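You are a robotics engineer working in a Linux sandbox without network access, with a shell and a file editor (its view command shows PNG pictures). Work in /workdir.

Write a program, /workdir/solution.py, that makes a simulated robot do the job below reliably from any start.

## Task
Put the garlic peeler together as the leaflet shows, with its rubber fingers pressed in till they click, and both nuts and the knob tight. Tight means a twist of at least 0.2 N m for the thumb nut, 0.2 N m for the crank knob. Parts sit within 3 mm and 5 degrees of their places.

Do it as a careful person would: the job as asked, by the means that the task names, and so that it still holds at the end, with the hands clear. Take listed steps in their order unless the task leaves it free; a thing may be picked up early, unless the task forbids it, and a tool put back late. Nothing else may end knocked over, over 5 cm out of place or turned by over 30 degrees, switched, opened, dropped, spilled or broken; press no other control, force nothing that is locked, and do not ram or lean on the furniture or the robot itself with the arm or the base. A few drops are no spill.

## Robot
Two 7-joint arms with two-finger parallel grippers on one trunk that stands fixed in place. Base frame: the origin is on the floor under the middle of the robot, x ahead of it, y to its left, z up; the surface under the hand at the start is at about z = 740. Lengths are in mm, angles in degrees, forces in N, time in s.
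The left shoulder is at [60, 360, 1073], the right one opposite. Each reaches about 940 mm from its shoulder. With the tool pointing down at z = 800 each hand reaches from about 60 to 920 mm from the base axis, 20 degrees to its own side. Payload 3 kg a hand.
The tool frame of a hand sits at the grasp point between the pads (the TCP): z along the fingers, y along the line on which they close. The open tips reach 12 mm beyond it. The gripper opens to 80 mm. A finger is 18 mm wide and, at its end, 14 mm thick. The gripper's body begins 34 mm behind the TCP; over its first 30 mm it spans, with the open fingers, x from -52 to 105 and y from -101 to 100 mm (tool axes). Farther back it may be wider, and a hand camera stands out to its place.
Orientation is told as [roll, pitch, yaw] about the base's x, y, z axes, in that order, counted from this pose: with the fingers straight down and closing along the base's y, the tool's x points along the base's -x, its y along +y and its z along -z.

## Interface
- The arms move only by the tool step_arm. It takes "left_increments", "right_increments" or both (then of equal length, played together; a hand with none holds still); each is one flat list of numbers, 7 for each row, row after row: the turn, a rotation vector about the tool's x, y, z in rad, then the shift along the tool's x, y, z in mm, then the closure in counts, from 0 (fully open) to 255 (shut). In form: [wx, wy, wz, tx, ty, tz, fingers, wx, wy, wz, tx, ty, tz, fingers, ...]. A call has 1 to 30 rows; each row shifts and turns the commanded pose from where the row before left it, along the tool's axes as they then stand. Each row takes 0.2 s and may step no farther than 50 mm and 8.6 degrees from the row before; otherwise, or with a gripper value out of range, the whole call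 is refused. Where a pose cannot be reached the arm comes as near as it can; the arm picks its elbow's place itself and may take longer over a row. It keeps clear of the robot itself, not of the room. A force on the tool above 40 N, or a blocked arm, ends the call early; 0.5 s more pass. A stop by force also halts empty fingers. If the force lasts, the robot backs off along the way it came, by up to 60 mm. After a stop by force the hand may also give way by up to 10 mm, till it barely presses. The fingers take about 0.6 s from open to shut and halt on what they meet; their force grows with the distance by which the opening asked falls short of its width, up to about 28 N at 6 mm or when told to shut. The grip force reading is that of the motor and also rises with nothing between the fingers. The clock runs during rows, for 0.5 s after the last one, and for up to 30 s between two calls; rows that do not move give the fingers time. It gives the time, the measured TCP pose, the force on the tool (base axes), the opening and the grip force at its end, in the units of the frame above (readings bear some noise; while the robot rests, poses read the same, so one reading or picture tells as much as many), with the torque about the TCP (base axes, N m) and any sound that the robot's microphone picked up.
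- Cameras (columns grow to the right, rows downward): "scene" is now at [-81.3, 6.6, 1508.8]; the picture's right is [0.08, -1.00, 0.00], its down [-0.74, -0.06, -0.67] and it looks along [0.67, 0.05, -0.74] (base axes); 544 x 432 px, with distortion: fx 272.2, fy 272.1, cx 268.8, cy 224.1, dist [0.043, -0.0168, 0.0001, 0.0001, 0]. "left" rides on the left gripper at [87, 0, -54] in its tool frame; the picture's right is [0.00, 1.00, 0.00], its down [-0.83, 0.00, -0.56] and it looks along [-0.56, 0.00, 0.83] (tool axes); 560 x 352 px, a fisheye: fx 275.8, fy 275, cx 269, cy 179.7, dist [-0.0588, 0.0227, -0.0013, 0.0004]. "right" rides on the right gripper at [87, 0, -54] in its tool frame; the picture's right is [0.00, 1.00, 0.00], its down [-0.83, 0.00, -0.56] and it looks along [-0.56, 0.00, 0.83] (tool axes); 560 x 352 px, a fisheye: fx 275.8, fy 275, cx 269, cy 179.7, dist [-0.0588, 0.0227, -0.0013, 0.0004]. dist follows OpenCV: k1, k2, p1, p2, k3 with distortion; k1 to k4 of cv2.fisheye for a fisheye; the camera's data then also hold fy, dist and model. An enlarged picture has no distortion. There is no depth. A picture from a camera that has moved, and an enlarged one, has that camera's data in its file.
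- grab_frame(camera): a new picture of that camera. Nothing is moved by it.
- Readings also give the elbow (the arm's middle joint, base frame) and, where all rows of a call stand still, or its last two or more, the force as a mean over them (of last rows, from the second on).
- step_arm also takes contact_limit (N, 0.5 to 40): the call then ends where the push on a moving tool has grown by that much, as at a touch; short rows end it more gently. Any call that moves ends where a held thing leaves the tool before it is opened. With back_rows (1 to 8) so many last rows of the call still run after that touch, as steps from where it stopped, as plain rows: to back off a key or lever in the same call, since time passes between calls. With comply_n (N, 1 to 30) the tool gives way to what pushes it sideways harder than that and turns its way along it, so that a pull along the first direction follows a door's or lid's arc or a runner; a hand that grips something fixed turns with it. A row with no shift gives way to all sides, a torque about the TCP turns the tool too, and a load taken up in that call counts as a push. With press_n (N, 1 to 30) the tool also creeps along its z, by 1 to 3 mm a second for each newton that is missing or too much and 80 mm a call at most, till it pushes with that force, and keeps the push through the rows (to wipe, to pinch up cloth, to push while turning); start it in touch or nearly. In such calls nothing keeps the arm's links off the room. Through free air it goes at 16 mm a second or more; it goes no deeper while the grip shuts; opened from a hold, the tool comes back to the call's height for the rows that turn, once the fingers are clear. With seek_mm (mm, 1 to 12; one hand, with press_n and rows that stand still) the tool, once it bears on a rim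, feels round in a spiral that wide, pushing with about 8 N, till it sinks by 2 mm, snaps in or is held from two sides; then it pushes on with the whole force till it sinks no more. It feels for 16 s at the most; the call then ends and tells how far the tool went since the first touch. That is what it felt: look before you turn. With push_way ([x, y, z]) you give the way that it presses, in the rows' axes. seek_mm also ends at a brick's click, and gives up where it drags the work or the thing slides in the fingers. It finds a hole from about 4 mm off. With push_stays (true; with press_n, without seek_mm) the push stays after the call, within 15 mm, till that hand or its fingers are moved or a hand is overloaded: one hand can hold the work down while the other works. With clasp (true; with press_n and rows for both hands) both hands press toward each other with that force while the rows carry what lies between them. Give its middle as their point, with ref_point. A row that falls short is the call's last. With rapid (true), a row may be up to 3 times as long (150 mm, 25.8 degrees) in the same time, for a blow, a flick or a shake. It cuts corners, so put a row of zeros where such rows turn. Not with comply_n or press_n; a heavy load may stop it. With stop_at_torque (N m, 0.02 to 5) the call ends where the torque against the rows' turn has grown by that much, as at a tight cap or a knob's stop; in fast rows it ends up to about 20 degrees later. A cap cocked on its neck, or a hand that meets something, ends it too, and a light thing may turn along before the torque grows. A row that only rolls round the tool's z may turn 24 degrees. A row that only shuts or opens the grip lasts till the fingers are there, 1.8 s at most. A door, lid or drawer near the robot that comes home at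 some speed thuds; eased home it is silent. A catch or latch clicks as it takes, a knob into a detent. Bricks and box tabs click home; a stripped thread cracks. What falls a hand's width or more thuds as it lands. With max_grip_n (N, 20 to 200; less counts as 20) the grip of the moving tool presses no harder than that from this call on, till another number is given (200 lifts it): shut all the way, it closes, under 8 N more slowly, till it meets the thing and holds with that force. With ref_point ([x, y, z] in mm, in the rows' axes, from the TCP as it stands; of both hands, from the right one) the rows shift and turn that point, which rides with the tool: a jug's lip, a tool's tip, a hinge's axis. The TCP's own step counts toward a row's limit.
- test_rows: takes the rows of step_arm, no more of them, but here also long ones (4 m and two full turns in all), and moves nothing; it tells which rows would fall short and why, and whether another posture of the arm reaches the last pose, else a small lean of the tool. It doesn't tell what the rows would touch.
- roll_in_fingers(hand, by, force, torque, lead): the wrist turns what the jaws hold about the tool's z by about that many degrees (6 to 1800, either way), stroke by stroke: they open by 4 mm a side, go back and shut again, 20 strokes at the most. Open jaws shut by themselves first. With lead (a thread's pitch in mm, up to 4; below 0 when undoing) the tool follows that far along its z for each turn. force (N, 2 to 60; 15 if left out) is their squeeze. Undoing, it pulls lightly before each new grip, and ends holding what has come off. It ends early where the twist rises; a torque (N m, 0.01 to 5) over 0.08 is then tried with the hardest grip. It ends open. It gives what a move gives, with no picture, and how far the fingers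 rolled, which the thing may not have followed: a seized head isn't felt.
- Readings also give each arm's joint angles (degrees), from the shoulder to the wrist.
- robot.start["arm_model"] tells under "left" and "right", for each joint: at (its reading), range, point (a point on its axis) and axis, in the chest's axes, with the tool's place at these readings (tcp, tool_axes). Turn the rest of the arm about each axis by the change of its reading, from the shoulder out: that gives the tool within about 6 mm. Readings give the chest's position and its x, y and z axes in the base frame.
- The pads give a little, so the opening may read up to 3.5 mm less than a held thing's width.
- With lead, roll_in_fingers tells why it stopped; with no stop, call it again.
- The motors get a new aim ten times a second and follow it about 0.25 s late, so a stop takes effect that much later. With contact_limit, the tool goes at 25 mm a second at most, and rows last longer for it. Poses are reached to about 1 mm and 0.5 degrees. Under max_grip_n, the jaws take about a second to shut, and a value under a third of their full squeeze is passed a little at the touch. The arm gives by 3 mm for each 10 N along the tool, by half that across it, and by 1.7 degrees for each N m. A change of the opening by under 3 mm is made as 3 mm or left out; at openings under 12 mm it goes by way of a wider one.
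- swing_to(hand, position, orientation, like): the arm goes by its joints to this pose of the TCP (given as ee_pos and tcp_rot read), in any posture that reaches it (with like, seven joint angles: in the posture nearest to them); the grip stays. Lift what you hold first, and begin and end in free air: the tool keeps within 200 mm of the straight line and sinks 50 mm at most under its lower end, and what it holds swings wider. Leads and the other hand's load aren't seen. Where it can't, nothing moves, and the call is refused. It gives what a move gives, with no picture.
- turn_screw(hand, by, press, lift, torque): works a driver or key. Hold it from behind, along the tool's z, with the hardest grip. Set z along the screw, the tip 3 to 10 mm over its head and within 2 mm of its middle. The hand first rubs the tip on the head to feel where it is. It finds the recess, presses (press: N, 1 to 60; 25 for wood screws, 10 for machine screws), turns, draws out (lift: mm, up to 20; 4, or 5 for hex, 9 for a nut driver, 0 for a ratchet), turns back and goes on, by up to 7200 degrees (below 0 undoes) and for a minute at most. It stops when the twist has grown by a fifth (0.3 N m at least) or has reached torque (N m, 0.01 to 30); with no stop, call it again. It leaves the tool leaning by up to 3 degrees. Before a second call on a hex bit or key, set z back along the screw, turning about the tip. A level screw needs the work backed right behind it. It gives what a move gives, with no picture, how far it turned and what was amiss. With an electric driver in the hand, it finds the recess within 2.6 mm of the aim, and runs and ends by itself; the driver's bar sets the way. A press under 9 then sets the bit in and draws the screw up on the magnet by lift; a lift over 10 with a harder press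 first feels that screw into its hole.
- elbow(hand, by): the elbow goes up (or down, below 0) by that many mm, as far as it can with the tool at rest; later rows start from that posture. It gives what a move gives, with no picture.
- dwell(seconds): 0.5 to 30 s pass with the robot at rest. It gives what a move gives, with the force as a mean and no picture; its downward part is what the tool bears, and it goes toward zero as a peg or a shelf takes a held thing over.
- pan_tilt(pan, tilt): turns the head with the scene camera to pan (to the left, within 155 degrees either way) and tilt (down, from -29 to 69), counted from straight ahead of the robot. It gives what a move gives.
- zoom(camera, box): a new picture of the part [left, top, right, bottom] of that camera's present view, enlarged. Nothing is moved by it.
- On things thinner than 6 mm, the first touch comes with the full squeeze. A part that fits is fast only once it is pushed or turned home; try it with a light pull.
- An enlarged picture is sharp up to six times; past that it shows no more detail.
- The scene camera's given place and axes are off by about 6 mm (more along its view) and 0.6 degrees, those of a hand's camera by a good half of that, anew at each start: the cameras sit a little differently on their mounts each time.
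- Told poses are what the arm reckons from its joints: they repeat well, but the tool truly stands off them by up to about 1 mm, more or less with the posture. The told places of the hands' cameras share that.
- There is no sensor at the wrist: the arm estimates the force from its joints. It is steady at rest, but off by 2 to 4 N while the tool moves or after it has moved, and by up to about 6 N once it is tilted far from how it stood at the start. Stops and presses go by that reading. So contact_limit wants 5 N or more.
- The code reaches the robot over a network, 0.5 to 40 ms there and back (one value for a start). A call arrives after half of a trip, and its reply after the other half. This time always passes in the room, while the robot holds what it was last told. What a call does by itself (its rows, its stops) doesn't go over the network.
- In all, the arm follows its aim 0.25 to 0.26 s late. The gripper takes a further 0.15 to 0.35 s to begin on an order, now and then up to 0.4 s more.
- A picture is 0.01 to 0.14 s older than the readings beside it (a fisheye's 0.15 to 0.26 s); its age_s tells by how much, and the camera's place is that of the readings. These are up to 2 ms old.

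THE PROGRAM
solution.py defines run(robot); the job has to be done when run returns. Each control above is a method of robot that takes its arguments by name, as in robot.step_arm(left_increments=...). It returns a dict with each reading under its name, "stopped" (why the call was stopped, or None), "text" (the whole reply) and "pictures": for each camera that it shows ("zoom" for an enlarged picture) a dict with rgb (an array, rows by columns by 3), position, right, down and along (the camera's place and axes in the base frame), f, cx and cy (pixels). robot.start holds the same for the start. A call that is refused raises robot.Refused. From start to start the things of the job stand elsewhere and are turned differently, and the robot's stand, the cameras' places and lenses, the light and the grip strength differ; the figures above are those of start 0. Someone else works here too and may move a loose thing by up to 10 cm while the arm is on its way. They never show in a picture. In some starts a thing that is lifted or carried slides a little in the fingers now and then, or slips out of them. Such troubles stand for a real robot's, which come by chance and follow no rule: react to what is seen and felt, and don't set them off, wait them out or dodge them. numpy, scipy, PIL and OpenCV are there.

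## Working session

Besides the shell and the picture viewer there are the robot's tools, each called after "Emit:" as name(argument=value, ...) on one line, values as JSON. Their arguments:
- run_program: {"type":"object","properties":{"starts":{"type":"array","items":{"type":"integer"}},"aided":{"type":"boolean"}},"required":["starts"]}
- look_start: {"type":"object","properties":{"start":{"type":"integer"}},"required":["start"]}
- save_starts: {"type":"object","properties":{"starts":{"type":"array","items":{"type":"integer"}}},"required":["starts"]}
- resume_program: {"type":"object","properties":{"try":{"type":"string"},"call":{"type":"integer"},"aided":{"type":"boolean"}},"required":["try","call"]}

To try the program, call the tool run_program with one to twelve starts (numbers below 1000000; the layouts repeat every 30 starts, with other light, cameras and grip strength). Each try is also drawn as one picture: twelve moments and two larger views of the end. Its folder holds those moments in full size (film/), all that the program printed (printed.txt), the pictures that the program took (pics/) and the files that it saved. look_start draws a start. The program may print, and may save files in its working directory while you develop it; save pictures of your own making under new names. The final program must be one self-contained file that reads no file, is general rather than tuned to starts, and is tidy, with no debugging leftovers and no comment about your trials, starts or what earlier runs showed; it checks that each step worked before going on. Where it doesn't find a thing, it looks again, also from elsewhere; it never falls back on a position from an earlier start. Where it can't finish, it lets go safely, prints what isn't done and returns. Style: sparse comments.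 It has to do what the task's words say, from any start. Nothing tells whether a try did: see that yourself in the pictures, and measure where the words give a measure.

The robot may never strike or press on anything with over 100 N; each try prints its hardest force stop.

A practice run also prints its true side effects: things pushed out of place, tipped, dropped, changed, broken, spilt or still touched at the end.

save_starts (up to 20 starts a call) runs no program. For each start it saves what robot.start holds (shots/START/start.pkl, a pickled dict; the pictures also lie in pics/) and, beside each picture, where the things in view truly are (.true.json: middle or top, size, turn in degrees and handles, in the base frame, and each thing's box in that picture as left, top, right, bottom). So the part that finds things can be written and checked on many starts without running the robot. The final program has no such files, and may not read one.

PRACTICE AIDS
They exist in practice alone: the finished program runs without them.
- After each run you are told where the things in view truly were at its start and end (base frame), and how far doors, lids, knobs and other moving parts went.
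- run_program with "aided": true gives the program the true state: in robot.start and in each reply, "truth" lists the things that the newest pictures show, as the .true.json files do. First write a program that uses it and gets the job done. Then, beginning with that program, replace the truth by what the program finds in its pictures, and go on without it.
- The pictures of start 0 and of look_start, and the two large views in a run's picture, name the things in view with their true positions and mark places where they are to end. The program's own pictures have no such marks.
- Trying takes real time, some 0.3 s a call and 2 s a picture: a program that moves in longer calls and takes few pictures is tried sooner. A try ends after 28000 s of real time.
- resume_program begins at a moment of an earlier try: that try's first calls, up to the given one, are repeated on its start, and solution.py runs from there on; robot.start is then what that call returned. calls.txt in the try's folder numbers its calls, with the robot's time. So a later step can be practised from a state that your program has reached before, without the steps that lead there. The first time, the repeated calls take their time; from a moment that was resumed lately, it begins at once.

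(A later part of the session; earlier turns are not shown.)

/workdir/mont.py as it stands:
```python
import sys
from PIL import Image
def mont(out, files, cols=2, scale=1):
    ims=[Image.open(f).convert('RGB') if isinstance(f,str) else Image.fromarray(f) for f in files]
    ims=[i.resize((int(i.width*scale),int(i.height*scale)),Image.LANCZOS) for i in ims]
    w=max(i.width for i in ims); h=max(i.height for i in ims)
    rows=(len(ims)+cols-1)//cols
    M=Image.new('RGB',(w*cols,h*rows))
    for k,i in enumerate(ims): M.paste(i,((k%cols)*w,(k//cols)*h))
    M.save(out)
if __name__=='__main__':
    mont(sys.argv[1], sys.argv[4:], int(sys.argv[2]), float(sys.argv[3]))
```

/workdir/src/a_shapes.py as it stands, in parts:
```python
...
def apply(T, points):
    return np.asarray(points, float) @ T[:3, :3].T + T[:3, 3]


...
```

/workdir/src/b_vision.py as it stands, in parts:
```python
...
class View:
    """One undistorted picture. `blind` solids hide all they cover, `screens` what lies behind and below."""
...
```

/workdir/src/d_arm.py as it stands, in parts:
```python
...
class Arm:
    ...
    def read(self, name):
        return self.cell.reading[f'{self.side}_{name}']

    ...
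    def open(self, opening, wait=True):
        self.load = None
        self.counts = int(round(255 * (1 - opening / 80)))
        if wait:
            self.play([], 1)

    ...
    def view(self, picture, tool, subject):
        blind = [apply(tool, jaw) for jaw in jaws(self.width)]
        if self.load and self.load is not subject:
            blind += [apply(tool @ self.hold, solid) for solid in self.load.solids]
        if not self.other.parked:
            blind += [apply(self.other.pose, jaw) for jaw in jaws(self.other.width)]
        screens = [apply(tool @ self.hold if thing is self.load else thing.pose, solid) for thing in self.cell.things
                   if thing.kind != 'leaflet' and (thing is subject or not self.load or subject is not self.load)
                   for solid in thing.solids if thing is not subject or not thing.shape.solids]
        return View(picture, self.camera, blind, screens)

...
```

```bash
cd /workdir; cat src/e_plan.py src/f_job.py src/g_steps.py
```

```text
# ---------------------------------------------------------------- choosing grips

Grip = namedtuple('Grip', 'tool width cost')
Plan = namedtuple('Plan', 'arm grip pose goal cost')


def pinches(x, z, width, yaws=(0,), pitches=(0, 15, -12, 30), frame=np.eye(4)):
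    rise = {p: 12 * np.cos(np.radians(p)) + 9 * np.sin(np.radians(abs(p))) - 12 for p in pitches}
    return [Grip(frame @ shift(x, 0, z + rise[p]) @ facing(yaw, p), width, abs(p) / 25)
            for yaw in yaws for p in pitches]


GRIPS = {
    'pan': [Grip(shift(0, 75.6 * s, 20.5) @ facing(0, 0, -17 * s), 1.5, 0) for s in (1, -1)],
    'rotor': pinches(0, 26, 28, range(0, 60, 10)),
    'finger': pinches(-9, 6.1, 14, pitches=(0,), frame=LYING),
    'shaft': pinches(0, 59, 14, (0, 15, 30, 45), (0, 15, -12)),
    'drum': [Grip(shift(0, 66.5 * s, 70) @ facing(0, 45), 3.5, 0) for s in (1, -1)],
    'bar': pinches(0, 13, 38),
    'nut': pinches(0, 15, 24.5, pitches=(0,)),
    'bush': pinches(0, 22.5, 28),
    'crank': pinches(3, 13.7, 25.2, pitches=(0, -12)),
    'knob': pinches(0, 16.5, 25, pitches=(0,)),
}
# further grips that serve only to bring a part to a better place
SHIFTING_GRIPS = {
    'finger': pinches(0, 6.1, 14, (0, 180), frame=LYING) + pinches(0, 6.1, 40, (90, 270), frame=LYING),
    'nut': pinches(0, 14, 24.5),
    'crank': pinches(20, 13.7, 24, (0,), (0, -12)) + pinches(3, 13.7, 25.2, (0, 180), (15, 30)),
    'knob': pinches(0, 15, 25),
}
SYMMETRY = {'pan': 15, 'rotor': 60, 'finger': 360, 'shaft': 60, 'drum': 15, 'bar': 180, 'nut': 60,
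            'bush': 15, 'crank': 360, 'knob': 60}
PLAY = 12.0


def turned(T, step):
    return [T @ turn('z', a) for a in range(0, 360, step)]


def effort(arm, tool, opening, ignore=(), gripped=None, rise=100):
    """The cost of coming straight down to a pose."""
    cost = max(arm.strain(tool), arm.strain(shift(z=rise) @ tool))
    gap = 30.0
    for z in (0, 12, 28, 50, 80, 120):
        if cost == np.inf or gap < 1:
            return np.inf
        gap = min(gap, arm.cell.clearance(shift(z=z) @ tool, opening, ignore, gripped if z < 50 else None)
                  if z == 0 else arm.cell.clearance(shift(z=z) @ tool, opening, (*ignore, gripped)))
    return cost + 3 / gap if gap >= 1 else np.inf


def easiest(arm, poses, grip, **options):
    poses = sorted(poses, key=lambda T: arm.strain(T @ grip.tool))
    best = (np.inf, None)
    for T in poses:
        if arm.strain(T @ grip.tool) + 0.1 >= best[0]:
            break
        best = min(best, (effort(arm, T @ grip.tool, grip.width + PLAY, **options), T), key=lambda b: b[0])
    return best


def choose(arms, thing, goals, grips, rise=100):
    """The best arm and grip for bringing a thing to one of the goals, or just for lifting it."""
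    best = Plan(None, None, None, None, np.inf)
    for grip in sorted(grips, key=lambda grip: grip.cost):
        for arm in arms:
            if grip.cost + 0.25 >= best.cost:
                return best
            pick, pose = easiest(arm, turned(thing.pose, SYMMETRY[thing.kind]), grip, gripped=thing)
            place, goal = 0.1, None
            if goals and pick + grip.cost < best.cost:
                place, goal = easiest(arm, goals, grip, ignore=(thing,), rise=rise)
            if pick + place + grip.cost < best.cost:
                best = Plan(arm, grip, pose, goal, pick + place + grip.cost)
    return best if best.arm else None


def viewpoint(arm, tool, subject, shape, T):
    """A clear pose, turned like the tool, from which the camera sees the shape well and steeply."""
    centre, points = apply(T, shape.centre), apply(T, shape.points[::3])
    least = max(135, 2.3 * shape.radius)
    best = (np.inf, None)
    for extra, slant, aside in [(e, s, a) for e in (0, 35, 75, 130) for s in (0, 12, 24) for a in (0, 22, -22)]:
        cost = extra / 250 + slant / 80 + abs(aside) / 120
        if cost >= best[0]:
            continue
        distance = least + extra
        angle = min(np.degrees(np.arctan(shape.radius / distance)) + 6 + slant, 45)
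        ray = (turn('x', aside) @ turn('y', -angle))[:3, 2]
        U = shift(*(centre - apply(tool, arm.eye[:3, 3] + distance * ray))) @ tool
        cost += arm.strain(U) / 3
        if cost < best[0] and arm.room(U) > 12:
            view = arm.preview(U, subject)
            cost += 2 * (1 - view.unhidden(points, view.project(points)).mean())
            best = min(best, (cost, U), key=lambda b: b[0])
    if best[1] is None:
        raise Trouble(f'there is no place from which to look at the {subject.kind}')
    return best[1]


# ---------------------------------------------------------------- the job

COUNTS = {'finger': 6, 'nut': 2}
FOUND = 0.4
# what a part sits on, its height over that, how far over its place it first meets something, and is clear of all
SEATS = {
    'pan': ('base', 14, 11, 34),
    'rotor': ('base', 25, 17, 24),
    'finger': ('rotor', 2, 8, 14),
    'shaft': ('rotor', 20, 14.6, 30),
    'drum': ('base', 16.5, 20, 126),
    'bar': ('base', 92, 24, 48),
    'nut': ('base', 102, 14, 22),
    'bush': ('shaft', 48, 27, 46),
    'crank': ('shaft', 66, 9, 28),
    'knob': ('shaft', 76, 11.5, 20),
}


class Workbench(Cell):
    """Finding, taking and putting down."""

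    def scene_views(self):
        for arm in self.arms:
            arm.park()
        self.call('pan_tilt', pan=3, tilt=50)
        self.call('dwell', seconds=0.5)
        whole = View(self.robot.grab_frame(camera='scene')['pictures']['scene'], self.scene)
        views = []
        for xs in ((190, 560), (540, 980)):
            for ys in ((-660, -180), (-200, 280), (260, 740)):
                uv = whole.project([(x, y, z) for x in xs for y in ys for z in (TABLE, TABLE + 60)])
                low, high = np.maximum(uv.min(0) - 2, 0), np.minimum(uv.max(0) + 2, whole.rgb.shape[1::-1])
                views.append(View(self.zoom(self.scene, low, high), self.scene))
        return views

    def take_stock(self, views):
        """Renews what is known of the loose things."""
        chart = Chart(views)
        self.top = chart
        self.things = [thing for thing in self.things if thing.fitted]
        self.things += filter(None, [chart.leaflet()])
        for thing in self.things:
            chart.account(thing)
        for kind in PATCHES:
            for _ in range(COUNTS.get(kind, 1) - len(self.all(kind))):
                thing = chart.find(kind)
                if thing:
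                    thing.riders = [part for part in belongings(thing) if not self.all(part.kind)]
                    self.things += [thing] + thing.riders

    def first(self, kind):
        if not self.all(kind):
            raise Trouble(f'the {kind} is not to be seen')
        return self.all(kind)[0]

    def get_bearings(self):
        """Finds everything, and the errors in the three cameras' mounts."""
        views = self.scene_views()
        self.take_stock(views)
        marks = sorted([self.first('rotor'), self.first('block')], key=lambda thing: -thing.place[1])
        marks.append(self.first('base'))
        seen = [(self.top.clearest(thing.place), thing.shape, thing.pose) for thing in marks]
        for arm, thing in zip(self.arms, marks):
            self.calibrate_hand(arm, thing)
            if arm.sign * marks[2].place[1] >= 0:
                self.measure(arm, marks[2], facing(0), span=35)
            arm.park()
        misfit, _ = calibrate(self.scene, seen, [thing.pose for thing in marks])
        if misfit > 4:
            raise Trouble('the cameras disagree')
        self.take_stock(views)

    def calibrate_hand(self, arm, thing):
        sightings = []
        azimuth = arm.coordinates(thing.pose @ facing(0))[1]
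        for yaw, pitch in ((60, 0), (0, 25), (-30, 0), (-120, 0)):
            tool = facing(azimuth + yaw * arm.sign, pitch)
            eye = tool @ arm.eye
            tool = shift(*(thing.place - eye[:3, 3] - (140 + 1.3 * thing.shape.radius) * eye[:3, 2])) @ tool
            if arm.strain(tool) < np.inf and arm.room(tool) > 25:
                arm.travel(tool)
                view, _ = arm.look(apply(thing.pose, thing.shape.points), 14 if sightings else 35, thing)
                T, share = locate(view, thing.shape, thing.pose, 14 if sightings else 35, 6, (9, 9, 9, 1, 1, 3))
                if share < FOUND:
                    raise Lost(thing, 'is not where it was')
                thing.move(resting(thing.kind, *T[:2, 3], bearing(T[:, 0])))
                sightings.append((view, thing.shape, T))
        misfit, T = calibrate(arm.camera, sightings)
        if len(sightings) < 3 or misfit > 1.5:
            raise Trouble(f'the {arm.side} camera could not be checked')
        thing.move(T)

    def spot(self, arm, thing, span, sweep, shape=None, offset=np.eye(4), earlier=None):
        """Looks at a thing from where the hand is; an earlier view adds the height."""
        shape = shape or thing.shape
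        T = thing.pose @ offset
        view, _ = arm.look(apply(T, shape.points), span + 4, thing)
        twist = 3.0 if shape.period or thing.kind == 'finger' else 0.01
        frame = shift(*apply(T, shape.centre))
        slack = (6, 6, 1, 0.01, 0.01, twist)
        tries = [T]
        if thing.kind == 'finger' and not thing.fitted and not earlier:
            tries.append(T @ LYING @ turn('z', 180) @ inv(LYING))
        U, share = max((locate(view, shape, U, span, sweep * (twist > 1), slack) for U in tries), key=lambda f: f[1])
        if share < FOUND:
            raise Lost(thing, 'is not where it was')
        if earlier and norm(apply(U, shape.centre)[:2] - frame[:2, 3]) < 2.5:
            U, _ = refine([earlier, view], shape, U, frame, (6, 6, 3, 0.01, 0.01, twist), 1.5)
        thing.move(U @ inv(offset))
        return view

    def measure(self, arm, thing, tool, span=12, shape=None, offset=np.eye(4)):
        shape = shape or thing.shape
        arm.travel(viewpoint(arm, tool, thing, shape, thing.pose @ offset))
        return self.spot(arm, thing, span, 30 if shape.period == 60 else 14, shape, offset)

    def take(self, thing, planner):
        """Lifts a thing as the planner says, once it has been seen from close by."""
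        plan = planner()
        arm = plan.arm
        arm.other.park()
        arm.open(plan.grip.width + PLAY, wait=False)
        view = self.measure(arm, thing, plan.pose @ plan.grip.tool)
        plan = planner()
        if plan.arm is not arm:
            return self.take(thing, planner)
        thing.pose = plan.pose
        arm.open(plan.grip.width + PLAY, wait=False)
        rise = apply(thing.pose, thing.cloud)[:, 2].max() + 26 - (thing.pose @ plan.grip.tool)[2, 3]
        arm.travel(shift(z=max(rise, 36)) @ thing.pose @ plan.grip.tool)
        self.spot(arm, thing, 5, 5, earlier=view)
        tool = thing.pose @ plan.grip.tool
        arm.glide(shift(z=max(rise, 36) - 10) @ tool)
        arm.trim(shift(z=max(rise, 36) - 10) @ tool)
        if not arm.slide((0, 0, tool[2, 3] - arm.pose[2, 3]), 5, contact_limit=9):
            arm.slide((0, 0, 60))
            raise Lost(thing, 'could not be reached')
        arm.hold = inv(arm.pose) @ thing.pose
        arm.shut()
        if abs(arm.width - plan.grip.width) > 4.5:
            self.let_go(arm, plan.grip.width + PLAY)
            raise Lost(thing, 'was not gripped')
        for other in self.things:
            other.riders = [rider for rider in other.riders if rider is not thing]
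        thing.riders = []
        arm.load = thing
        arm.slide((0, 0, 25), 6, 0)
        arm.slide((0, 0, 20), 10, 3)
        self.check_hold(arm)
        return plan

    def let_go(self, arm, opening, rise=60):
        if arm.load:
            arm.load.pose = arm.pose @ arm.hold
        arm.open(opening)
        arm.slide((0, 0, 20), 7, 0)
        arm.slide((0, 0, rise - 20))

    def check_hold(self, arm):
        """Sees how the part sits in the fingers."""
        thing = arm.load
        view, tool = arm.look(apply(arm.pose @ arm.hold, thing.shape.points), 8, thing)
        twist = 3.0 if thing.shape.period or thing.kind == 'finger' else 1.0
        T, share = locate(view, thing.shape, tool @ arm.hold, 3, 3, (3, 2, 0.3, 1, 2, twist), tool)
        if share < FOUND:
            raise Trouble(f'the {thing.kind} is not seen in the hand')
        arm.hold = inv(tool) @ T

    def lower(self, arm, goal, contact, force=9, beyond=1.5):
        """Lowers the load into its place; returns how far over it the load has stopped."""
        tool = goal @ inv(arm.hold)
        tip = arm.hold[:3, 3]
        arm.glide(shift(z=contact + 3.5) @ tool, 8)
        arm.trim(shift(z=contact + 3.5) @ tool, tip)
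        arm.slide((0, 0, tool[2, 3] - beyond - arm.pose[2, 3]), 1.5, contact_limit=force)
        return apply(arm.pose, tip)[2] - goal[2, 3]

    def set_aside(self, thing, usable):
        """Moves a thing to a free place from which it can be used."""
        grips = SHIFTING_GRIPS.get(thing.kind, GRIPS[thing.kind])
        pose, middle = thing.pose, (thing.cloud.min(0) + thing.cloud.max(0)) / 2
        size = norm(thing.cloud - middle, axis=1).max()
        spots = []
        for x in range(300, 720, 20):
            for y in range(-400, 401, 20):
                around = np.vstack([ring(r, TABLE + 10, x, y) for r in (1, size / 2, size, size + 12)])
                gap = self.gap(around, [thing])
                if gap > 3 and self.top.on_table(around):
                    spots.append((np.hypot(x - 480, y) / 400 + np.hypot(*(pose[:2, 3] - (x, y))) / 800 - gap / 40, x, y))
        for _, x, y in sorted(spots)[:80]:
            for yaw in (0, 45, -45, 90, -90):
                T = resting(thing.kind, x, y, yaw)
                thing.pose = T = shift(*((x, y) - apply(T, middle)[:2])) @ T
                then = usable()
                thing.pose = pose
                goals = turned(T, SYMMETRY[thing.kind])
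                if then and then.cost < 1.5 and choose(self.arms, thing, goals, grips):
                    plan = self.take(thing, lambda: required(choose(self.arms, thing, goals, grips), thing))
                    return self.put_down(plan.arm, plan.goal)
        raise Trouble(f'the {thing.kind} is out of reach')

    def put_down(self, arm, goal):
        arm.travel(shift(z=30) @ goal @ inv(arm.hold))
        self.check_hold(arm)
        self.lower(arm, goal, 2, beyond=1)
        self.let_go(arm, arm.width + PLAY)


def required(plan, thing):
    if not plan:
        raise Trouble(f'the {thing.kind} is out of reach')
    return plan


class Assembly(Workbench):
    """The steps of the leaflet."""

    def goals(self, kind):
        """The poses that a part of this kind may take next."""
        seat = self.first(SEATS[kind][0])
        T = seat.pose @ shift(z=SEATS[kind][1])
        if kind in ('finger', 'nut'):
            places = [T @ shift(*p) for p in (ROTOR_HOLES if kind == 'finger' else ((POST, 0), (-POST, 0)))]
            taken = [thing.place for thing in self.all(kind) if thing.fitted]
            places = [U for U in places if all(norm(U[:2, 3] - p[:2]) > 15 for p in taken)]
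            return turned(max(places, key=lambda U: U[0, 3]), 20)
        return turned(T, {'crank': 60, 'knob': 20}.get(kind, SYMMETRY[kind]))

    def sight_seat(self, arm, kind, goal):
        """Measures what the part is to sit on; returns the goal as corrected."""
        seat = self.first(SEATS[kind][0])
        relative = inv(seat.pose) @ goal
        tool = goal @ inv(arm.hold)
        view = self.measure(arm, seat, tool)
        if kind in ('pan', 'rotor'):
            view = self.measure(arm, seat, tool, 4, SHAPES['boss'])
        if kind == 'nut':
            view = self.measure(arm, seat, tool, 4, SHAPES['stud'], shift(relative[0, 3]))
        return seat.pose @ relative

    def planner(self, thing):
        if thing.kind != 'finger':
            return choose(self.arms, thing, self.goals(thing.kind), GRIPS[thing.kind], SEATS[thing.kind][3] + 20)
        givers = [arm.other for arm in self.arms if self.pressing(arm)[0] < np.inf]
        return choose(givers, thing, None, GRIPS['finger'])

    def pressing(self, arm):
        return easiest(arm, self.goals('finger'), UPRIGHT_FINGER, rise=60)

    def fetch(self, kind):
        loose = [thing for thing in self.all(kind) if not thing.fitted]
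        if not loose:
            raise Trouble(f'a {kind} is not to be seen')
        plans = [self.planner(thing) for thing in loose]
        plan, thing = min(zip(plans, loose), key=lambda pair: pair[0].cost if pair[0] else np.inf)
        if not plan:
            self.set_aside(thing, lambda: self.planner(thing))
        plan = self.take(thing, lambda: required(self.planner(thing), thing))
        if kind == 'finger':
            self.hand_over(plan.arm)
            return plan.arm.other, self.pressing(plan.arm.other)[1]
        return plan.arm, plan.goal

    def hand_over(self, giver):
        """Passes a finger to the other hand, which takes it from behind so that it can press it in."""
        taker, thing = giver.other, giver.load
        for z, x in [(z, x) for z in range(830, 980, 30) for x in (470, 430, 510)]:
            offer = shift(x, 0, z) @ facing(-90 * giver.sign, -45)
            reach = offer @ giver.hold @ UPRIGHT_FINGER.tool
            if giver.room(offer) > 15 and self.clearance(reach, 30, [thing]) > 15:
                break
        giver.travel(offer)
        self.check_hold(giver)
        thing.pose = giver.pose @ giver.hold
        reach = thing.pose @ UPRIGHT_FINGER.tool
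        taker.open(28, wait=False)
        taker.travel(reach @ shift(z=-130))
        views = []
        for back in ((-45, 0, -70), (0, 0, -30)):
            taker.glide(reach @ shift(*back), 30)
            views.append(taker.look(apply(thing.pose, thing.shape.points), 8, thing)[0])
            thing.pose, share = locate(views[-1], thing.shape, thing.pose, 4, 0, (3, 3, 1.5, 1, 1, 0.01), reach)
            if share < FOUND:
                raise Trouble('the finger is not seen by the other hand')
        thing.pose, _ = refine(views, thing.shape, thing.pose, reach, (3, 3, 3, 2, 2, 0.01), 1.5)
        reach = thing.pose @ UPRIGHT_FINGER.tool
        taker.glide(reach @ shift(z=-22))
        taker.trim(reach @ shift(z=-22))
        if not taker.slide(reach[:3, 3] - taker.pose[:3, 3], 4, contact_limit=8):
            raise Trouble('the hands met')
        taker.hold = inv(taker.pose) @ thing.pose
        taker.shut()
        if taker.width < 8:
            raise Trouble('the other hand missed the finger')
        giver.open(28)
        taker.load = thing
        giver.slide(-giver.pose[:3, 2] * 30, 8, 0)
        giver.slide(-giver.pose[:3, 2] * 90, 40, 0)
        giver.park()
        self.check_hold(taker)

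    def fit(self, kind):
        arm, goal = self.fetch(kind)
        thing = arm.load
        seat, _, contact, clear = SEATS[kind]
        goal = self.sight_seat(arm, kind, goal)
        arm.travel(shift(z=clear) @ goal @ inv(arm.hold))
        self.check_hold(arm)
        arm.glide(shift(z=clear) @ goal @ inv(arm.hold))
        if kind == 'finger':
            left = self.lower(arm, goal, contact, 30, 8)
        elif kind in ('nut', 'knob'):
            left = self.lower(arm, goal, contact)
        else:
            left = self.lower(arm, goal, contact)
        print(kind, 'left', left, arm.read('force'))
        if kind in ('nut', 'knob'):
            arm.load = None
            for _ in range(4):
                self.call('roll_in_fingers', hand=arm.side, by=1800, force=20, torque=0.3, lead=1.25)
                if self.reading['stopped']:
                    break
            arm.aim = arm.pose
            thing.pose = goal
        self.let_go(arm, arm.girth + PLAY + 2)
        thing.pose = goal
        thing.fitted = True
        self.first(seat).riders.append(thing)
        self.first('base').fitted = True
        self.measure(arm, thing, arm.pose, 5)


UPRIGHT_FINGER = Grip(shift(z=35) @ turn('x', 180), 14, 0)
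STEPS = ['pan', 'rotor'] + ['finger'] * 6 + ['shaft', 'drum', 'bar', 'nut', 'nut', 'bush', 'crank', 'knob']


def run(robot):
    job = Assembly(robot)
    job.get_bearings()
    for kind in STEPS:
        job.fit(kind)
```

```bash
cd /workdir; cat dev/hook.py dev/mk.py dev/ov.py dev/truth.py /tmp/k2.py
```

```text
# ======== DEV HOOKS
import os, pickle, json, time, traceback
np.set_printoptions(suppress=True, linewidth=160, precision=2)
class _D: n=0; k=0; t0=time.time(); job=None; truth=None
def _desc(T): return '%s yaw %.1f lean %.1f'%(T[:3,3].round(1),bearing(T[:,2] if 60<lean(T)<120 else T[:,0]),lean(T))
def _name(shape): return next((k for k,s in SHAPES.items() if s is shape),'?')
class _Robot:
    def __init__(s,r): s.r=r; s.start=r.start; s.Refused=r.Refused; _D.truth=r.start.get('truth')
    def __getattr__(s,name):
        def f(**a):
            out=getattr(s.r,name)(**a); _D.n+=1
            if out.get('truth'): _D.truth=out['truth']
            if name in('zoom','grab_frame'): return out
            h=a.get('hand') or ('left' if 'left_increments' in a else 'right')
            extra=[l for l in out['text'].split('\n') if not l.startswith(('t:','left','right','chest','head pan'))]
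            opts={k:v for k,v in a.items() if 'increments' not in k}
            if VERBOSE or extra or out['stopped'] or (opts and name!='pan_tilt'):
                print('   #%d t%.0f %s %s %s p%s F%s w%.1f q%s %s'%(_D.n,out['t'],name,h[0],opts or '',out[h+'_ee_pos'],out[h+'_force'],out[h+'_grip_width'],np.round(out[h+'_joint angles']).astype(int).tolist() if VERBOSE else '',' | '.join(extra)))
            return out
        return f
def _save(view,shape,T,T0,label):
    im=np.clip(view.rgb*1.3,0,255).astype(np.uint8)
    for u in view.outline(shape,T,200)[1]: cv2.circle(im,(int(u[0]*8),int(u[1]*8)),8,(0,255,255),-1,cv2.LINE_AA,3)
    cv2.putText(im,label,(4,16),0,.55,(255,255,255),2); cv2.putText(im,label,(4,16),0,.55,(0,0,0),1)
    os.makedirs('o',exist_ok=True); cv2.imwrite('o/%03d.jpg'%_D.k,im[...,::-1])
_locate=locate
def locate(view,shape,T,span,sweep,slack,frame=None):
    U,share=_locate(view,shape,T,span,sweep,slack,frame)
    if view.camera.name!='scene':
        _D.k+=1; F=shift(*apply(T,shape.centre)) if frame is None else frame
        d=inv(F)@U@inv(T)@F; who=traceback.extract_stack()[-2].name.strip('<>')
        if who=='genexpr': who='spot'
        _save(view,shape,U,T,'%d %s %s %s %.2f'%(_D.k,view.camera.name,who,_name(shape),share))
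        st=dict(view.__dict__); st.pop('image'); st['camera']=(view.camera.name,view.camera.mount); st['rgb']=cv2.imencode('.png',view.rgb)[1]
        pickle.dump((st,_name(shape),T,span,sweep,slack,frame,U),open('o/%03d.pkl'%_D.k,'wb'))
        print('  [%d] %s %s %s share %.2f d%s r%s -> %s'%(_D.k,view.camera.name[0],who,_name(shape),share,d[:3,3].round(1),Rotation.from_matrix(d[:3,:3]).as_rotvec(degrees=True).round(1),_desc(U)))
    return U,share
_refine=refine
def refine(views,shape,T,frame,slack,reach):
    U,share=_refine(views,shape,T,frame,slack,reach)
    if len(views)>1: print('      both %.2f d%s -> %s'%(share,(inv(frame)@U@inv(T)@frame)[:3,3].round(1),_desc(U)))
    return U,share
_calibrate=calibrate
def calibrate(camera,sightings,known=None):
    r=_calibrate(camera,sightings,known); m=camera.mount
    print('  calib',camera.name,'misfit %.2f'%r[0],m[:3,3],Rotation.from_matrix(m[:3,:3]).as_rotvec(degrees=True),_desc(r[1])); return r
def _dump(job,step):
    th=job.things
    st=dict(step=step,call=_D.n,things=[(t.kind,t.pose.tolist(),t.fitted,[th.index(r) for r in t.riders if r in th]) for t in th],scene=job.scene.mount.tolist(),
        arms=[(a.camera.mount.tolist(),a.eye.tolist(),a.counts,a.parked,a.home.tolist()) for a in job.arms],table=cv2.convexHull(cv2.findNonZero(job.top.table)).tolist(),
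        start={k:job.robot.start[k] for k in('arm_model','chest position')},lens=[{k:np.array(v).tolist() for k,v in a.lens.items() if k!='rgb'} for a in job.arms])
    json.dump(st,open('state%02d.json'%step,'w'))
def _load(robot,st):
    robot.start=dict(robot.start); robot.start.update(st['start'])
    robot.start['pictures']={s:dict(l,rgb=np.zeros((352,560,3),np.uint8)) for s,l in zip(('left','right'),st['lens'])}
    job=Assembly(robot); _D.n=st['call']
    job.things=[Thing(k,np.array(p)) for k,p,f,r in st['things']]
    for t,(k,p,f,r) in zip(job.things,st['things']): t.fitted=f; t.riders=[job.things[i] for i in r]
    job.scene.mount=np.array(st['scene'])
    for a,(m,e,c,p,h) in zip(job.arms,st['arms']): a.camera.mount=np.array(m); a.eyes=[np.array(e)]*20; a.counts=c; a.parked=p; a.home=np.array(h)
    job.top=Chart.__new__(Chart); job.top.table=np.zeros(Chart.SIZE[::-1],np.uint8); cv2.fillConvexPoly(job.top.table,np.array(st['table'],np.int32),1)
    return job
def run(robot):
    robot=_Robot(robot)
    try:
        if STATE: job=_load(robot,STATE)
        else:
            job=Assembly(robot); job.get_bearings()
            print('things',[(t.kind,t.place.round().astype(int).tolist()[:2]) for t in job.things])
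        for i in range(STATE['step'] if STATE else 0,LAST):
            _dump(job,i); print('== step',i,STEPS[i],'call',_D.n,'t %.0f'%job.reading['t'],'real %.0f'%(time.time()-_D.t0))
            job.fit(STEPS[i])
        _dump(job,LAST)
    except Exception:
        print(traceback.format_exc()[-900:])
import sys,glob,json
# usage: mk.py final | mk.py LAST [statefile] [v]
src=''.join(open(f).read() for f in sorted(glob.glob('/workdir/src/[a-z]_*.py')))
a=sys.argv[1:]
if a[0]!='final':
    st=next((json.load(open(x)) for x in a if x.endswith('.json')),None)
    src+=open('/workdir/dev/hook.py').read()+'\nLAST=%d\nVERBOSE=%s\nSTATE=%r\n'%(int(a[0]),'v' in a,st)
    for x in a:
        if x.endswith('.py'): src+=open(x).read()
    if st: print('resume call',st['call'])
open('/workdir/solution.py','w').write(src); compile(src,'solution.py','exec')
import sys,glob; sys.path[:0]=['/workdir']
from mont import mont
d=sorted(glob.glob('/workdir/runs/%s*'%sys.argv[1]))[0]; ks=[]
for x in sys.argv[2:]:
    a,_,b=x.partition('-'); ks+=range(int(a),int(b or a)+1)
cols=2 if len(ks)<=4 else 3 if len(ks)<=6 else 4 if len(ks)<=12 else 5
mont('/workdir/v/a.png',['%s/o/%03d.jpg'%(d,k) for k in ks],cols,min(1,1500/560/cols))
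import glob,pickle,json,time,sys
exec(''.join(open(f).read() for f in sorted(glob.glob('/workdir/src/[a-z]_*.py'))))
np.set_printoptions(suppress=True,precision=1,linewidth=170)
NAMES={'peeler base':'base','skin pan':'pan','peeler rotor':'rotor','drive shaft':'shaft','peeling drum':'drum','bearing bar':'bar','brass bush':'bush','peeler crank':'crank','rubber finger':'finger','thumb nut':'nut'}
def surveyed(s):
    class R: start=pickle.load(open(f'/workdir/shots/{s}/start.pkl','rb'))
    job=Assembly(R()); f=f'/tmp/sv{s}.pkl'
    import os
    if os.path.exists(f):
        th,tab=pickle.load(open(f,'rb')); job.things=[Thing(k,p) for k,p in th]; job.top=Chart.__new__(Chart); job.top.table=tab
    else:
        P=pickle.load(open(f'/workdir/runs/007_start{s}/pics.pkl','rb')); job.take_stock([View(p,job.scene) for p in P[1:]])
        pickle.dump(([(t.kind,t.pose) for t in job.things],job.top.table),open(f,'wb'))
    return job
import glob,pickle,json,time,sys
exec(''.join(open(f).read() for f in sorted(glob.glob('/workdir/src/[a-z]_*.py'))))
np.set_printoptions(suppress=True,precision=1)
for s in map(int,sys.argv[1:]):
    class R: start=pickle.load(open(f'shots/{s}/start.pkl','rb'))
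    job=Assembly(R()); P=pickle.load(open(f'runs/007_start{s}/pics.pkl','rb'))
    job.take_stock([View(p,job.scene) for p in P[1:]]); out=[];t0=time.time()
    for kind in STEPS:
        loose=[t for t in job.all(kind) if not t.fitted]; plans=[job.planner(t) for t in loose]
        plan,thing=min(zip(plans,loose),key=lambda p:p[0].cost if p[0] else np.inf)
        if len(sys.argv)==2: print(kind,[p and (p.arm.side,round(p.cost,2)) for p in plans],flush=True)
        if not plan:
            rec=[]
            job.take=lambda th,pl:pl()
            def pd(arm,goal): thing.pose=goal; rec.append('RELAY(%s>%s)'%(arm.side[0],goal[:2,3].round()))
            job.put_down=pd; p0=thing.place[:2].round()
            try: job.set_aside(thing,lambda:job.planner(thing))
            except Trouble as e: out.append('FAIL %s %s'%(kind,p0)); thing.fitted=True; thing.pose=job.goals(kind)[0]; continue
            out+=[str(p0)]+rec; plan=job.planner(thing)
        out.append('%s:%s%.1f'%(kind,plan.arm.side[0],plan.cost))
        for o in job.things: o.riders=[r for r in o.riders if r is not thing]
        thing.pose=job.pressing(plan.arm.other)[1] if kind=='finger' else plan.goal; thing.fitted=True
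    print(s,'%.0fs'%(time.time()-t0),' '.join(out))
```

View /workdir/start0/pics/000_scene.png

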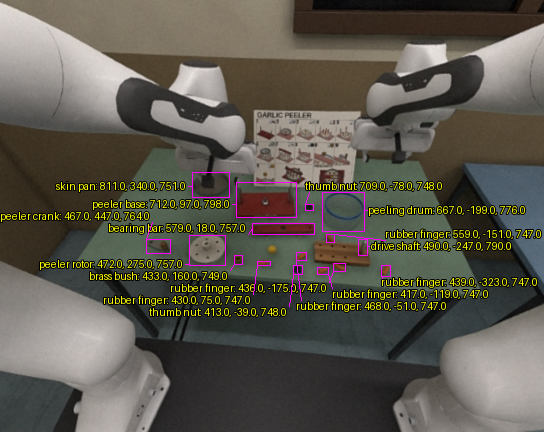

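```bash
cd /workdir; python dev/mk.py 2 v; wc solution.py
```

```text
 1404  7655 63392 solution.py
```

Emit:
run_program(starts=[0])

```text
start 0: the program ran to its end; ended at 27 s after 18 calls; force stops 0; side effects: none; picture: runs/008_start0/film.png
truly, at the start (base frame, mm): peeler base middle [712.0, 97.0, 798.0], turned -83.0 degrees; skin pan middle [811.0, 340.0, 751.0], turned -99.0 degrees; peeler rotor middle [472.0, 275.0, 757.0], turned -104.0 degrees; drive shaft middle [490.0, -247.0, 790.0], turned -90.0 degrees; peeling drum middle [667.0, -199.0, 776.0], turned -91.0 degrees; bearing bar middle [579.0, 18.0, 757.0], turned -83.0 degrees; brass bush middle [433.0, 160.0, 749.0], turned 70.0 degrees; peeler crank middle [467.0, 447.0, 764.0], turned -112.0 degrees; rubber finger middle [439.0, -323.0, 747.0], turned 146.0 degrees; rubber finger middle [436.0, -175.0, 747.0], turned -114.0 degrees; rubber finger middle [417.0, -119.0, 747.0], turned -59.0 degrees; rubber finger middle [430.0, 75.0, 747.0], turned 100.0 degrees; rubber finger middle [468.0, -51.0, 747.0], turned -46.0 degrees; rubber finger middle [559.0, -151.0, 747.0], turned -143.0 degrees; thumb nut middle [413.0, -39.0, 748.0], turned 113.0 degrees; thumb nut middle [709.0, -78.0, 748.0], turned 127.0 degrees
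truly, at the end (base frame, mm): peeler base middle [712.0, 97.0, 798.0], turned -83.0 degrees; skin pan middle [811.0, 340.0, 751.0], turned -99.0 degrees; peeler rotor middle [472.0, 275.0, 757.0], turned -104.0 degrees; drive shaft middle [490.0, -247.0, 790.0], turned -90.0 degrees; peeling drum middle [667.0, -199.0, 776.0], turned -91.0 degrees; bearing bar middle [579.0, 18.0, 757.0], turned -83.0 degrees; brass bush middle [433.0, 160.0, 749.0], turned 70.0 degrees; peeler crank middle [467.0, 447.0, 764.0], turned -112.0 degrees; rubber finger middle [439.0, -323.0, 747.0], turned 146.0 degrees; rubber finger middle [436.0, -175.0, 747.0], turned -114.0 degrees; rubber finger middle [417.0, -119.0, 747.0], turned -59.0 degrees; rubber finger middle [430.0, 75.0, 747.0], turned 100.0 degrees; rubber finger middle [468.0, -51.0, 747.0], turned -46.0 degrees; rubber finger middle [559.0, -151.0, 747.0], turned -143.0 degrees; thumb nut middle [413.0, -39.0, 748.0], turned 113.0 degrees; thumb nut middle [709.0, -78.0, 748.0], turned 127.0 degrees
   #1 t4 step_arm l  p[249.5, 699.3, 1099.3] F[-1.9, 0.0, -0.8] w80.1 q[-25, -35, -31, 143, -18, 69, -15] 
   #2 t9 step_arm r  p[249.0, -699.4, 1099.8] F[1.8, -0.6, 1.3] w80.1 q[-30, -33, -27, 143, -16, 68, -17] 
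   #3 t10 pan_tilt r {'pan': 3, 'tilt': 50} p[249.1, -699.4, 1099.8] F[1.8, -0.5, 1.3] w80.1 q[-30, -33, -27, 143, -16, 68, -17] 
   #4 t11 dwell r {'seconds': 0.5} p[249.1, -699.4, 1099.8] F[1.6, -0.6, 1.3] w80.1 q[-30, -33, -27, 143, -16, 68, -17] 
   #12 t20 step_arm l  p[452.3, 240.5, 868.6] F[-1.1, 1.7, -0.6] w80.1 q[6, 0, 11, 155, 0, 25, 65] 
   #13 t21 step_arm l  p[450.6, 238.3, 869.7] F[-1.6, 1.0, -1.1] w80.1 q[6, 0, 11, 155, 0, 25, 65] 
  [1] l calibrate_hand rotor share 0.97 d[-1.6  8.4 -2.5] r[ 0.1 -0.4  0.2] -> [474.  275.3 737.5] yaw 16.1 lean 0.4
   #15 t25 step_arm l  p[493.5, 270.9, 873.1] F[-2.5, -0.2, -1.1] w80.1 q[1, 14, 11, 130, -3, 61, 2] 
  [2] l calibrate_hand rotor share 1.00 d[-1.7 -1.  -3.7] r[-0.4 -0.2  0. ] -> [472.4 274.1 736.3] yaw 16.1 lean 0.5
   #17 t27 step_arm l  p[443.6, 300.3, 870.2] F[0.2, -0.2, -0.2] w80.1 q[-2, -3, 12, 158, 1, 24, -34] 
  [3] l calibrate_hand rotor share 0.00 d[-1.1 -0.   0. ] r[ 0.  0. -0.] -> [471.3 274.1 740. ] yaw 16.1 lean 0.0
Traceback (most recent call last):
  File "solution.py", line 1393, in run
    job=Assembly(robot); job.get_bearings()
                         ~~~~~~~~~~~~~~~~^^
  File "solution.py", line 1046, in get_bearings
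    self.calibrate_hand(arm, thing)
    ~~~~~~~~~~~~~~~~~~~^^^^^^^^^^^^
  File "solution.py", line 1067, in calibrate_hand
    raise Lost(thing, 'is not where it was')
<run_path>.Lost: the rotor is not where it was
```

```bash
cd /workdir; python dev/ov.py 008 1-3
```

```text
(no output)
```

View /workdir/v/a.png

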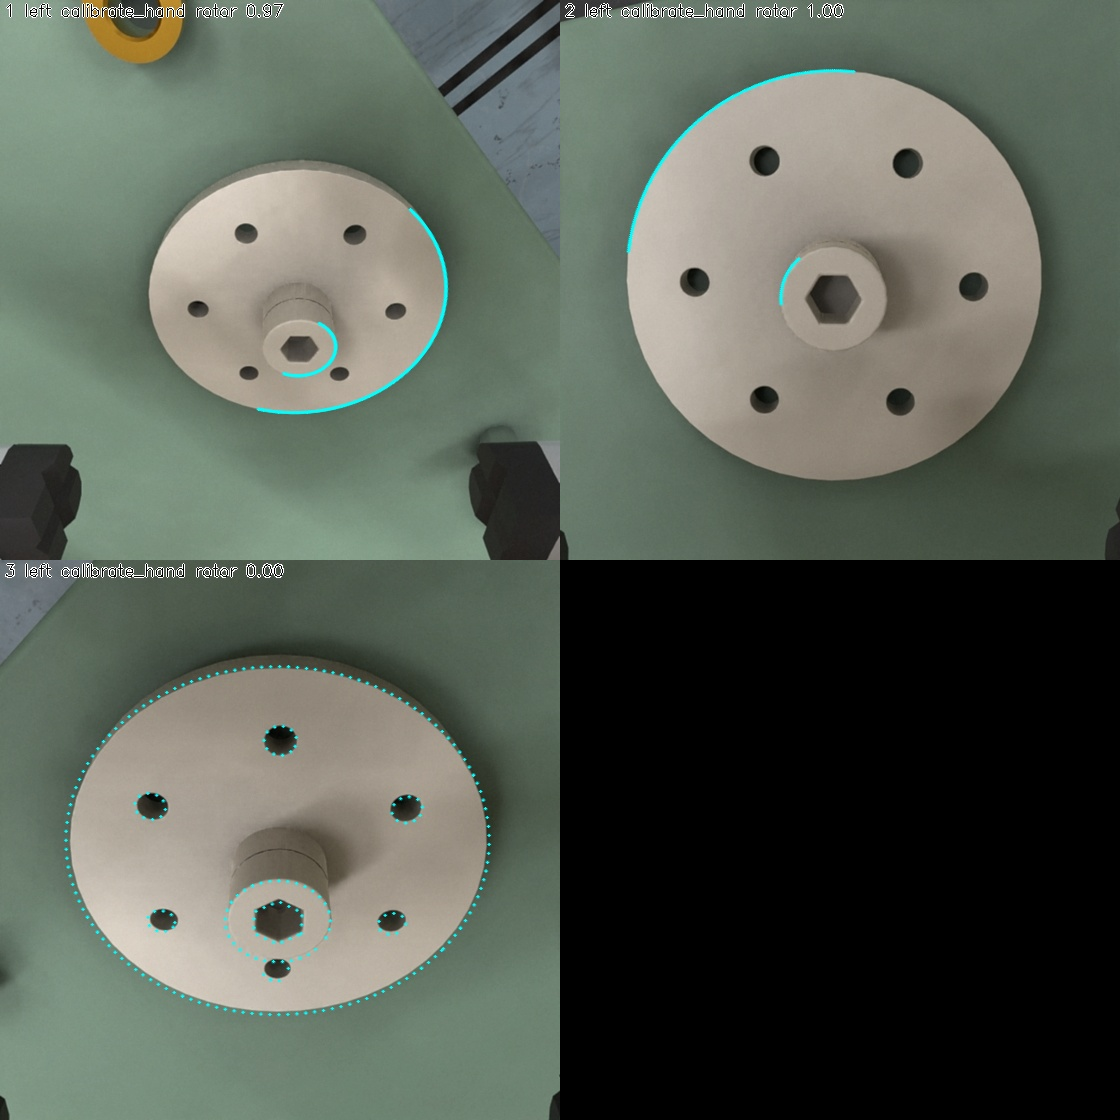

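```bash
cd /workdir; python - <<'E'
p='src/d_arm.py'; s=open(p).read()
old=s[s.index("        screens = [apply(tool @ self.hold if thing"):s.index("        return View(picture, self.camera, blind, screens)")]
new='''        screens = [apply(thing.pose, solid) for thing in self.cell.things for solid in thing.solids
                   if thing not in (subject, self.load) and thing.kind != 'leaflet' and subject is not self.load]
'''
s=s.replace(old,new); open(p,'w').write(s)
E
python dev/mk.py 2 v
```

```text
(no output)
```

Emit:
run_program(starts=[0])

```text
start 0: the program ran to its end; ended at 159 s after 97 calls; force stops 0; side effects: none; picture: runs/009_start0/film.png
truly, at the start (base frame, mm): peeler base middle [712.0, 97.0, 798.0], turned -83.0 degrees; skin pan middle [811.0, 340.0, 751.0], turned -99.0 degrees; peeler rotor middle [472.0, 275.0, 757.0], turned -104.0 degrees; drive shaft middle [490.0, -247.0, 790.0], turned -90.0 degrees; peeling drum middle [667.0, -199.0, 776.0], turned -91.0 degrees; bearing bar middle [579.0, 18.0, 757.0], turned -83.0 degrees; brass bush middle [433.0, 160.0, 749.0], turned 70.0 degrees; peeler crank middle [467.0, 447.0, 764.0], turned -112.0 degrees; rubber finger middle [439.0, -323.0, 747.0], turned 146.0 degrees; rubber finger middle [436.0, -175.0, 747.0], turned -114.0 degrees; rubber finger middle [417.0, -119.0, 747.0], turned -59.0 degrees; rubber finger middle [430.0, 75.0, 747.0], turned 100.0 degrees; rubber finger middle [468.0, -51.0, 747.0], turned -46.0 degrees; rubber finger middle [559.0, -151.0, 747.0], turned -143.0 degrees; thumb nut middle [413.0, -39.0, 748.0], turned 113.0 degrees; thumb nut middle [709.0, -78.0, 748.0], turned 127.0 degrees
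truly, at the end (base frame, mm): peeler base middle [712.0, 97.0, 798.0], turned -83.0 degrees; skin pan middle [712.0, 97.0, 766.0], turned -87.0 degrees; peeler rotor middle [712.0, 97.0, 782.0], turned -83.0 degrees; drive shaft middle [490.0, -247.0, 790.0], turned -90.0 degrees; peeling drum middle [667.0, -199.0, 776.0], turned -91.0 degrees; bearing bar middle [579.0, 18.0, 757.0], turned -83.0 degrees; brass bush middle [433.0, 160.0, 749.0], turned 70.0 degrees; peeler crank middle [467.0, 447.0, 764.0], turned -112.0 degrees; rubber finger middle [439.0, -323.0, 747.0], turned 146.0 degrees; rubber finger middle [436.0, -175.0, 747.0], turned -114.0 degrees; rubber finger middle [417.0, -119.0, 747.0], turned -59.0 degrees; rubber finger middle [430.0, 75.0, 747.0], turned 100.0 degrees; rubber finger middle [468.0, -51.0, 747.0], turned -46.0 degrees; rubber finger middle [559.0, -151.0, 747.0], turned -143.0 degrees; thumb nut middle [413.0, -39.0, 748.0], turned 113.0 degrees; thumb nut middle [709.0, -78.0, 748.0], turned 127.0 degrees
3] 
   #75 t130 step_arm l  p[472.7, 274.5, 766.0] F[-3.4, -0.4, -0.9] w28.0 q[23, 21, -8, 149, 16, 10, -73] 
   #76 t130 step_arm l  p[472.6, 274.5, 766.0] F[-2.9, -0.4, -2.2] w28.0 q[23, 21, -8, 149, 16, 10, -73] 
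   #77 t132 step_arm l  p[471.8, 274.5, 790.9] F[-1.7, 1.3, -1.5] w28.0 q[26, 16, -11, 151, 13, 14, -71] 
   #78 t134 step_arm l  p[472.1, 274.7, 811.4] F[-2.8, 0.6, 0.1] w28.0 q[27, 13, -14, 152, 10, 17, -68] 
  [19] l check_hold rotor share 0.86 d[-0.4  0.7 -0. ] r[ 0.2 -0.2  0. ] -> [472.5 275.2 784.8] yaw -103.5 lean 0.0
   #80 t137 step_arm l  p[667.9, 153.7, 1035.5] F[-0.7, 1.3, -1.2] w28.0 q[35, 19, -18, 99, 6, 63, -38] 
  [20] l spot base share 0.90 d[ 0.   0.  -0.2] r[-0.  0. -0.] -> [711.2  96.4 739.5] yaw 97.0 lean 0.0
   #82 t140 step_arm l  p[783.9, 81.6, 840.0] F[-2.5, -0.6, -3.1] w28.0 q[28, 60, -12, 60, 11, 61, -36] 
  [21] l spot boss share 0.93 d[0.1 0.3 0.8] r[-0.  0. -0.] -> [711.3  96.7 740.3] yaw 97.0 lean 0.0
   #84 t143 step_arm l  p[711.5, 97.2, 816.4] F[-0.6, -1.0, -1.8] w28.0 q[33, 47, -13, 88, 13, 46, -38] 
  [22] l check_hold rotor share 0.81 d[ 0.2 -0.  -0. ] r[-0.1 -0.2 -0. ] -> [711.3  97.6 789.6] yaw -82.7 lean 0.5
   #86 t144 step_arm l  p[711.6, 95.6, 815.7] F[-1.4, -0.2, -2.2] w28.0 q[33, 47, -13, 88, 12, 47, -38] 
   #87 t146 step_arm l  p[711.8, 95.5, 812.1] F[-0.7, -0.1, -2.1] w28.0 q[32, 47, -12, 88, 13, 47, -38] 
   #88 t147 step_arm l  p[711.8, 96.7, 812.8] F[-1.0, 0.3, -2.3] w28.0 q[32, 47, -12, 88, 12, 47, -38] 
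   #89 t148 step_arm l  p[711.8, 96.0, 812.1] F[-0.4, 0.1, -2.3] w28.0 q[32, 47, -12, 88, 13, 47, -38] 
   #90 t149 step_arm l  p[711.6, 96.5, 812.2] F[-0.8, 1.1, -2.7] w28.0 q[32, 47, -12, 88, 12, 47, -38] 
   #91 t150 step_arm l  p[711.6, 96.5, 812.2] F[-0.6, 1.0, -2.9] w28.0 q[32, 47, -12, 88, 12, 47, -38] 
   #92 t154 step_arm l {'contact_limit': 9} p[711.7, 95.7, 791.2] F[-0.9, -0.1, 0.5] w28.0 q[32, 50, -12, 87, 13, 45, -38] 
rotor left -0.6525128926383559 [-0.9, -0.1, 0.5]
   #93 t155 step_arm l  p[711.5, 95.8, 790.0] F[-0.7, 0.0, 0.1] w42.0 q[32, 50, -12, 87, 13, 45, -38] 
   #94 t156 step_arm l  p[711.1, 96.2, 809.8] F[-0.3, 0.1, 0.5] w42.0 q[32, 48, -12, 88, 12, 47, -38] 
   #95 t158 step_arm l  p[711.0, 96.1, 849.4] F[-0.2, 0.9, 0.0] w42.0 q[32, 43, -12, 89, 11, 50, -37] 
   #96 t159 step_arm l  p[721.8, 83.1, 859.1] F[-0.7, -0.2, -0.1] w42.0 q[32, 45, -12, 84, 11, 53, -36] 
  [23] l spot rotor share 0.95 d[ 0.2 -0.4 -1.3] r[ 0.   0.  -0.2] -> [711.5  96.3 764. ] yaw -83.2 lean 0.0
```

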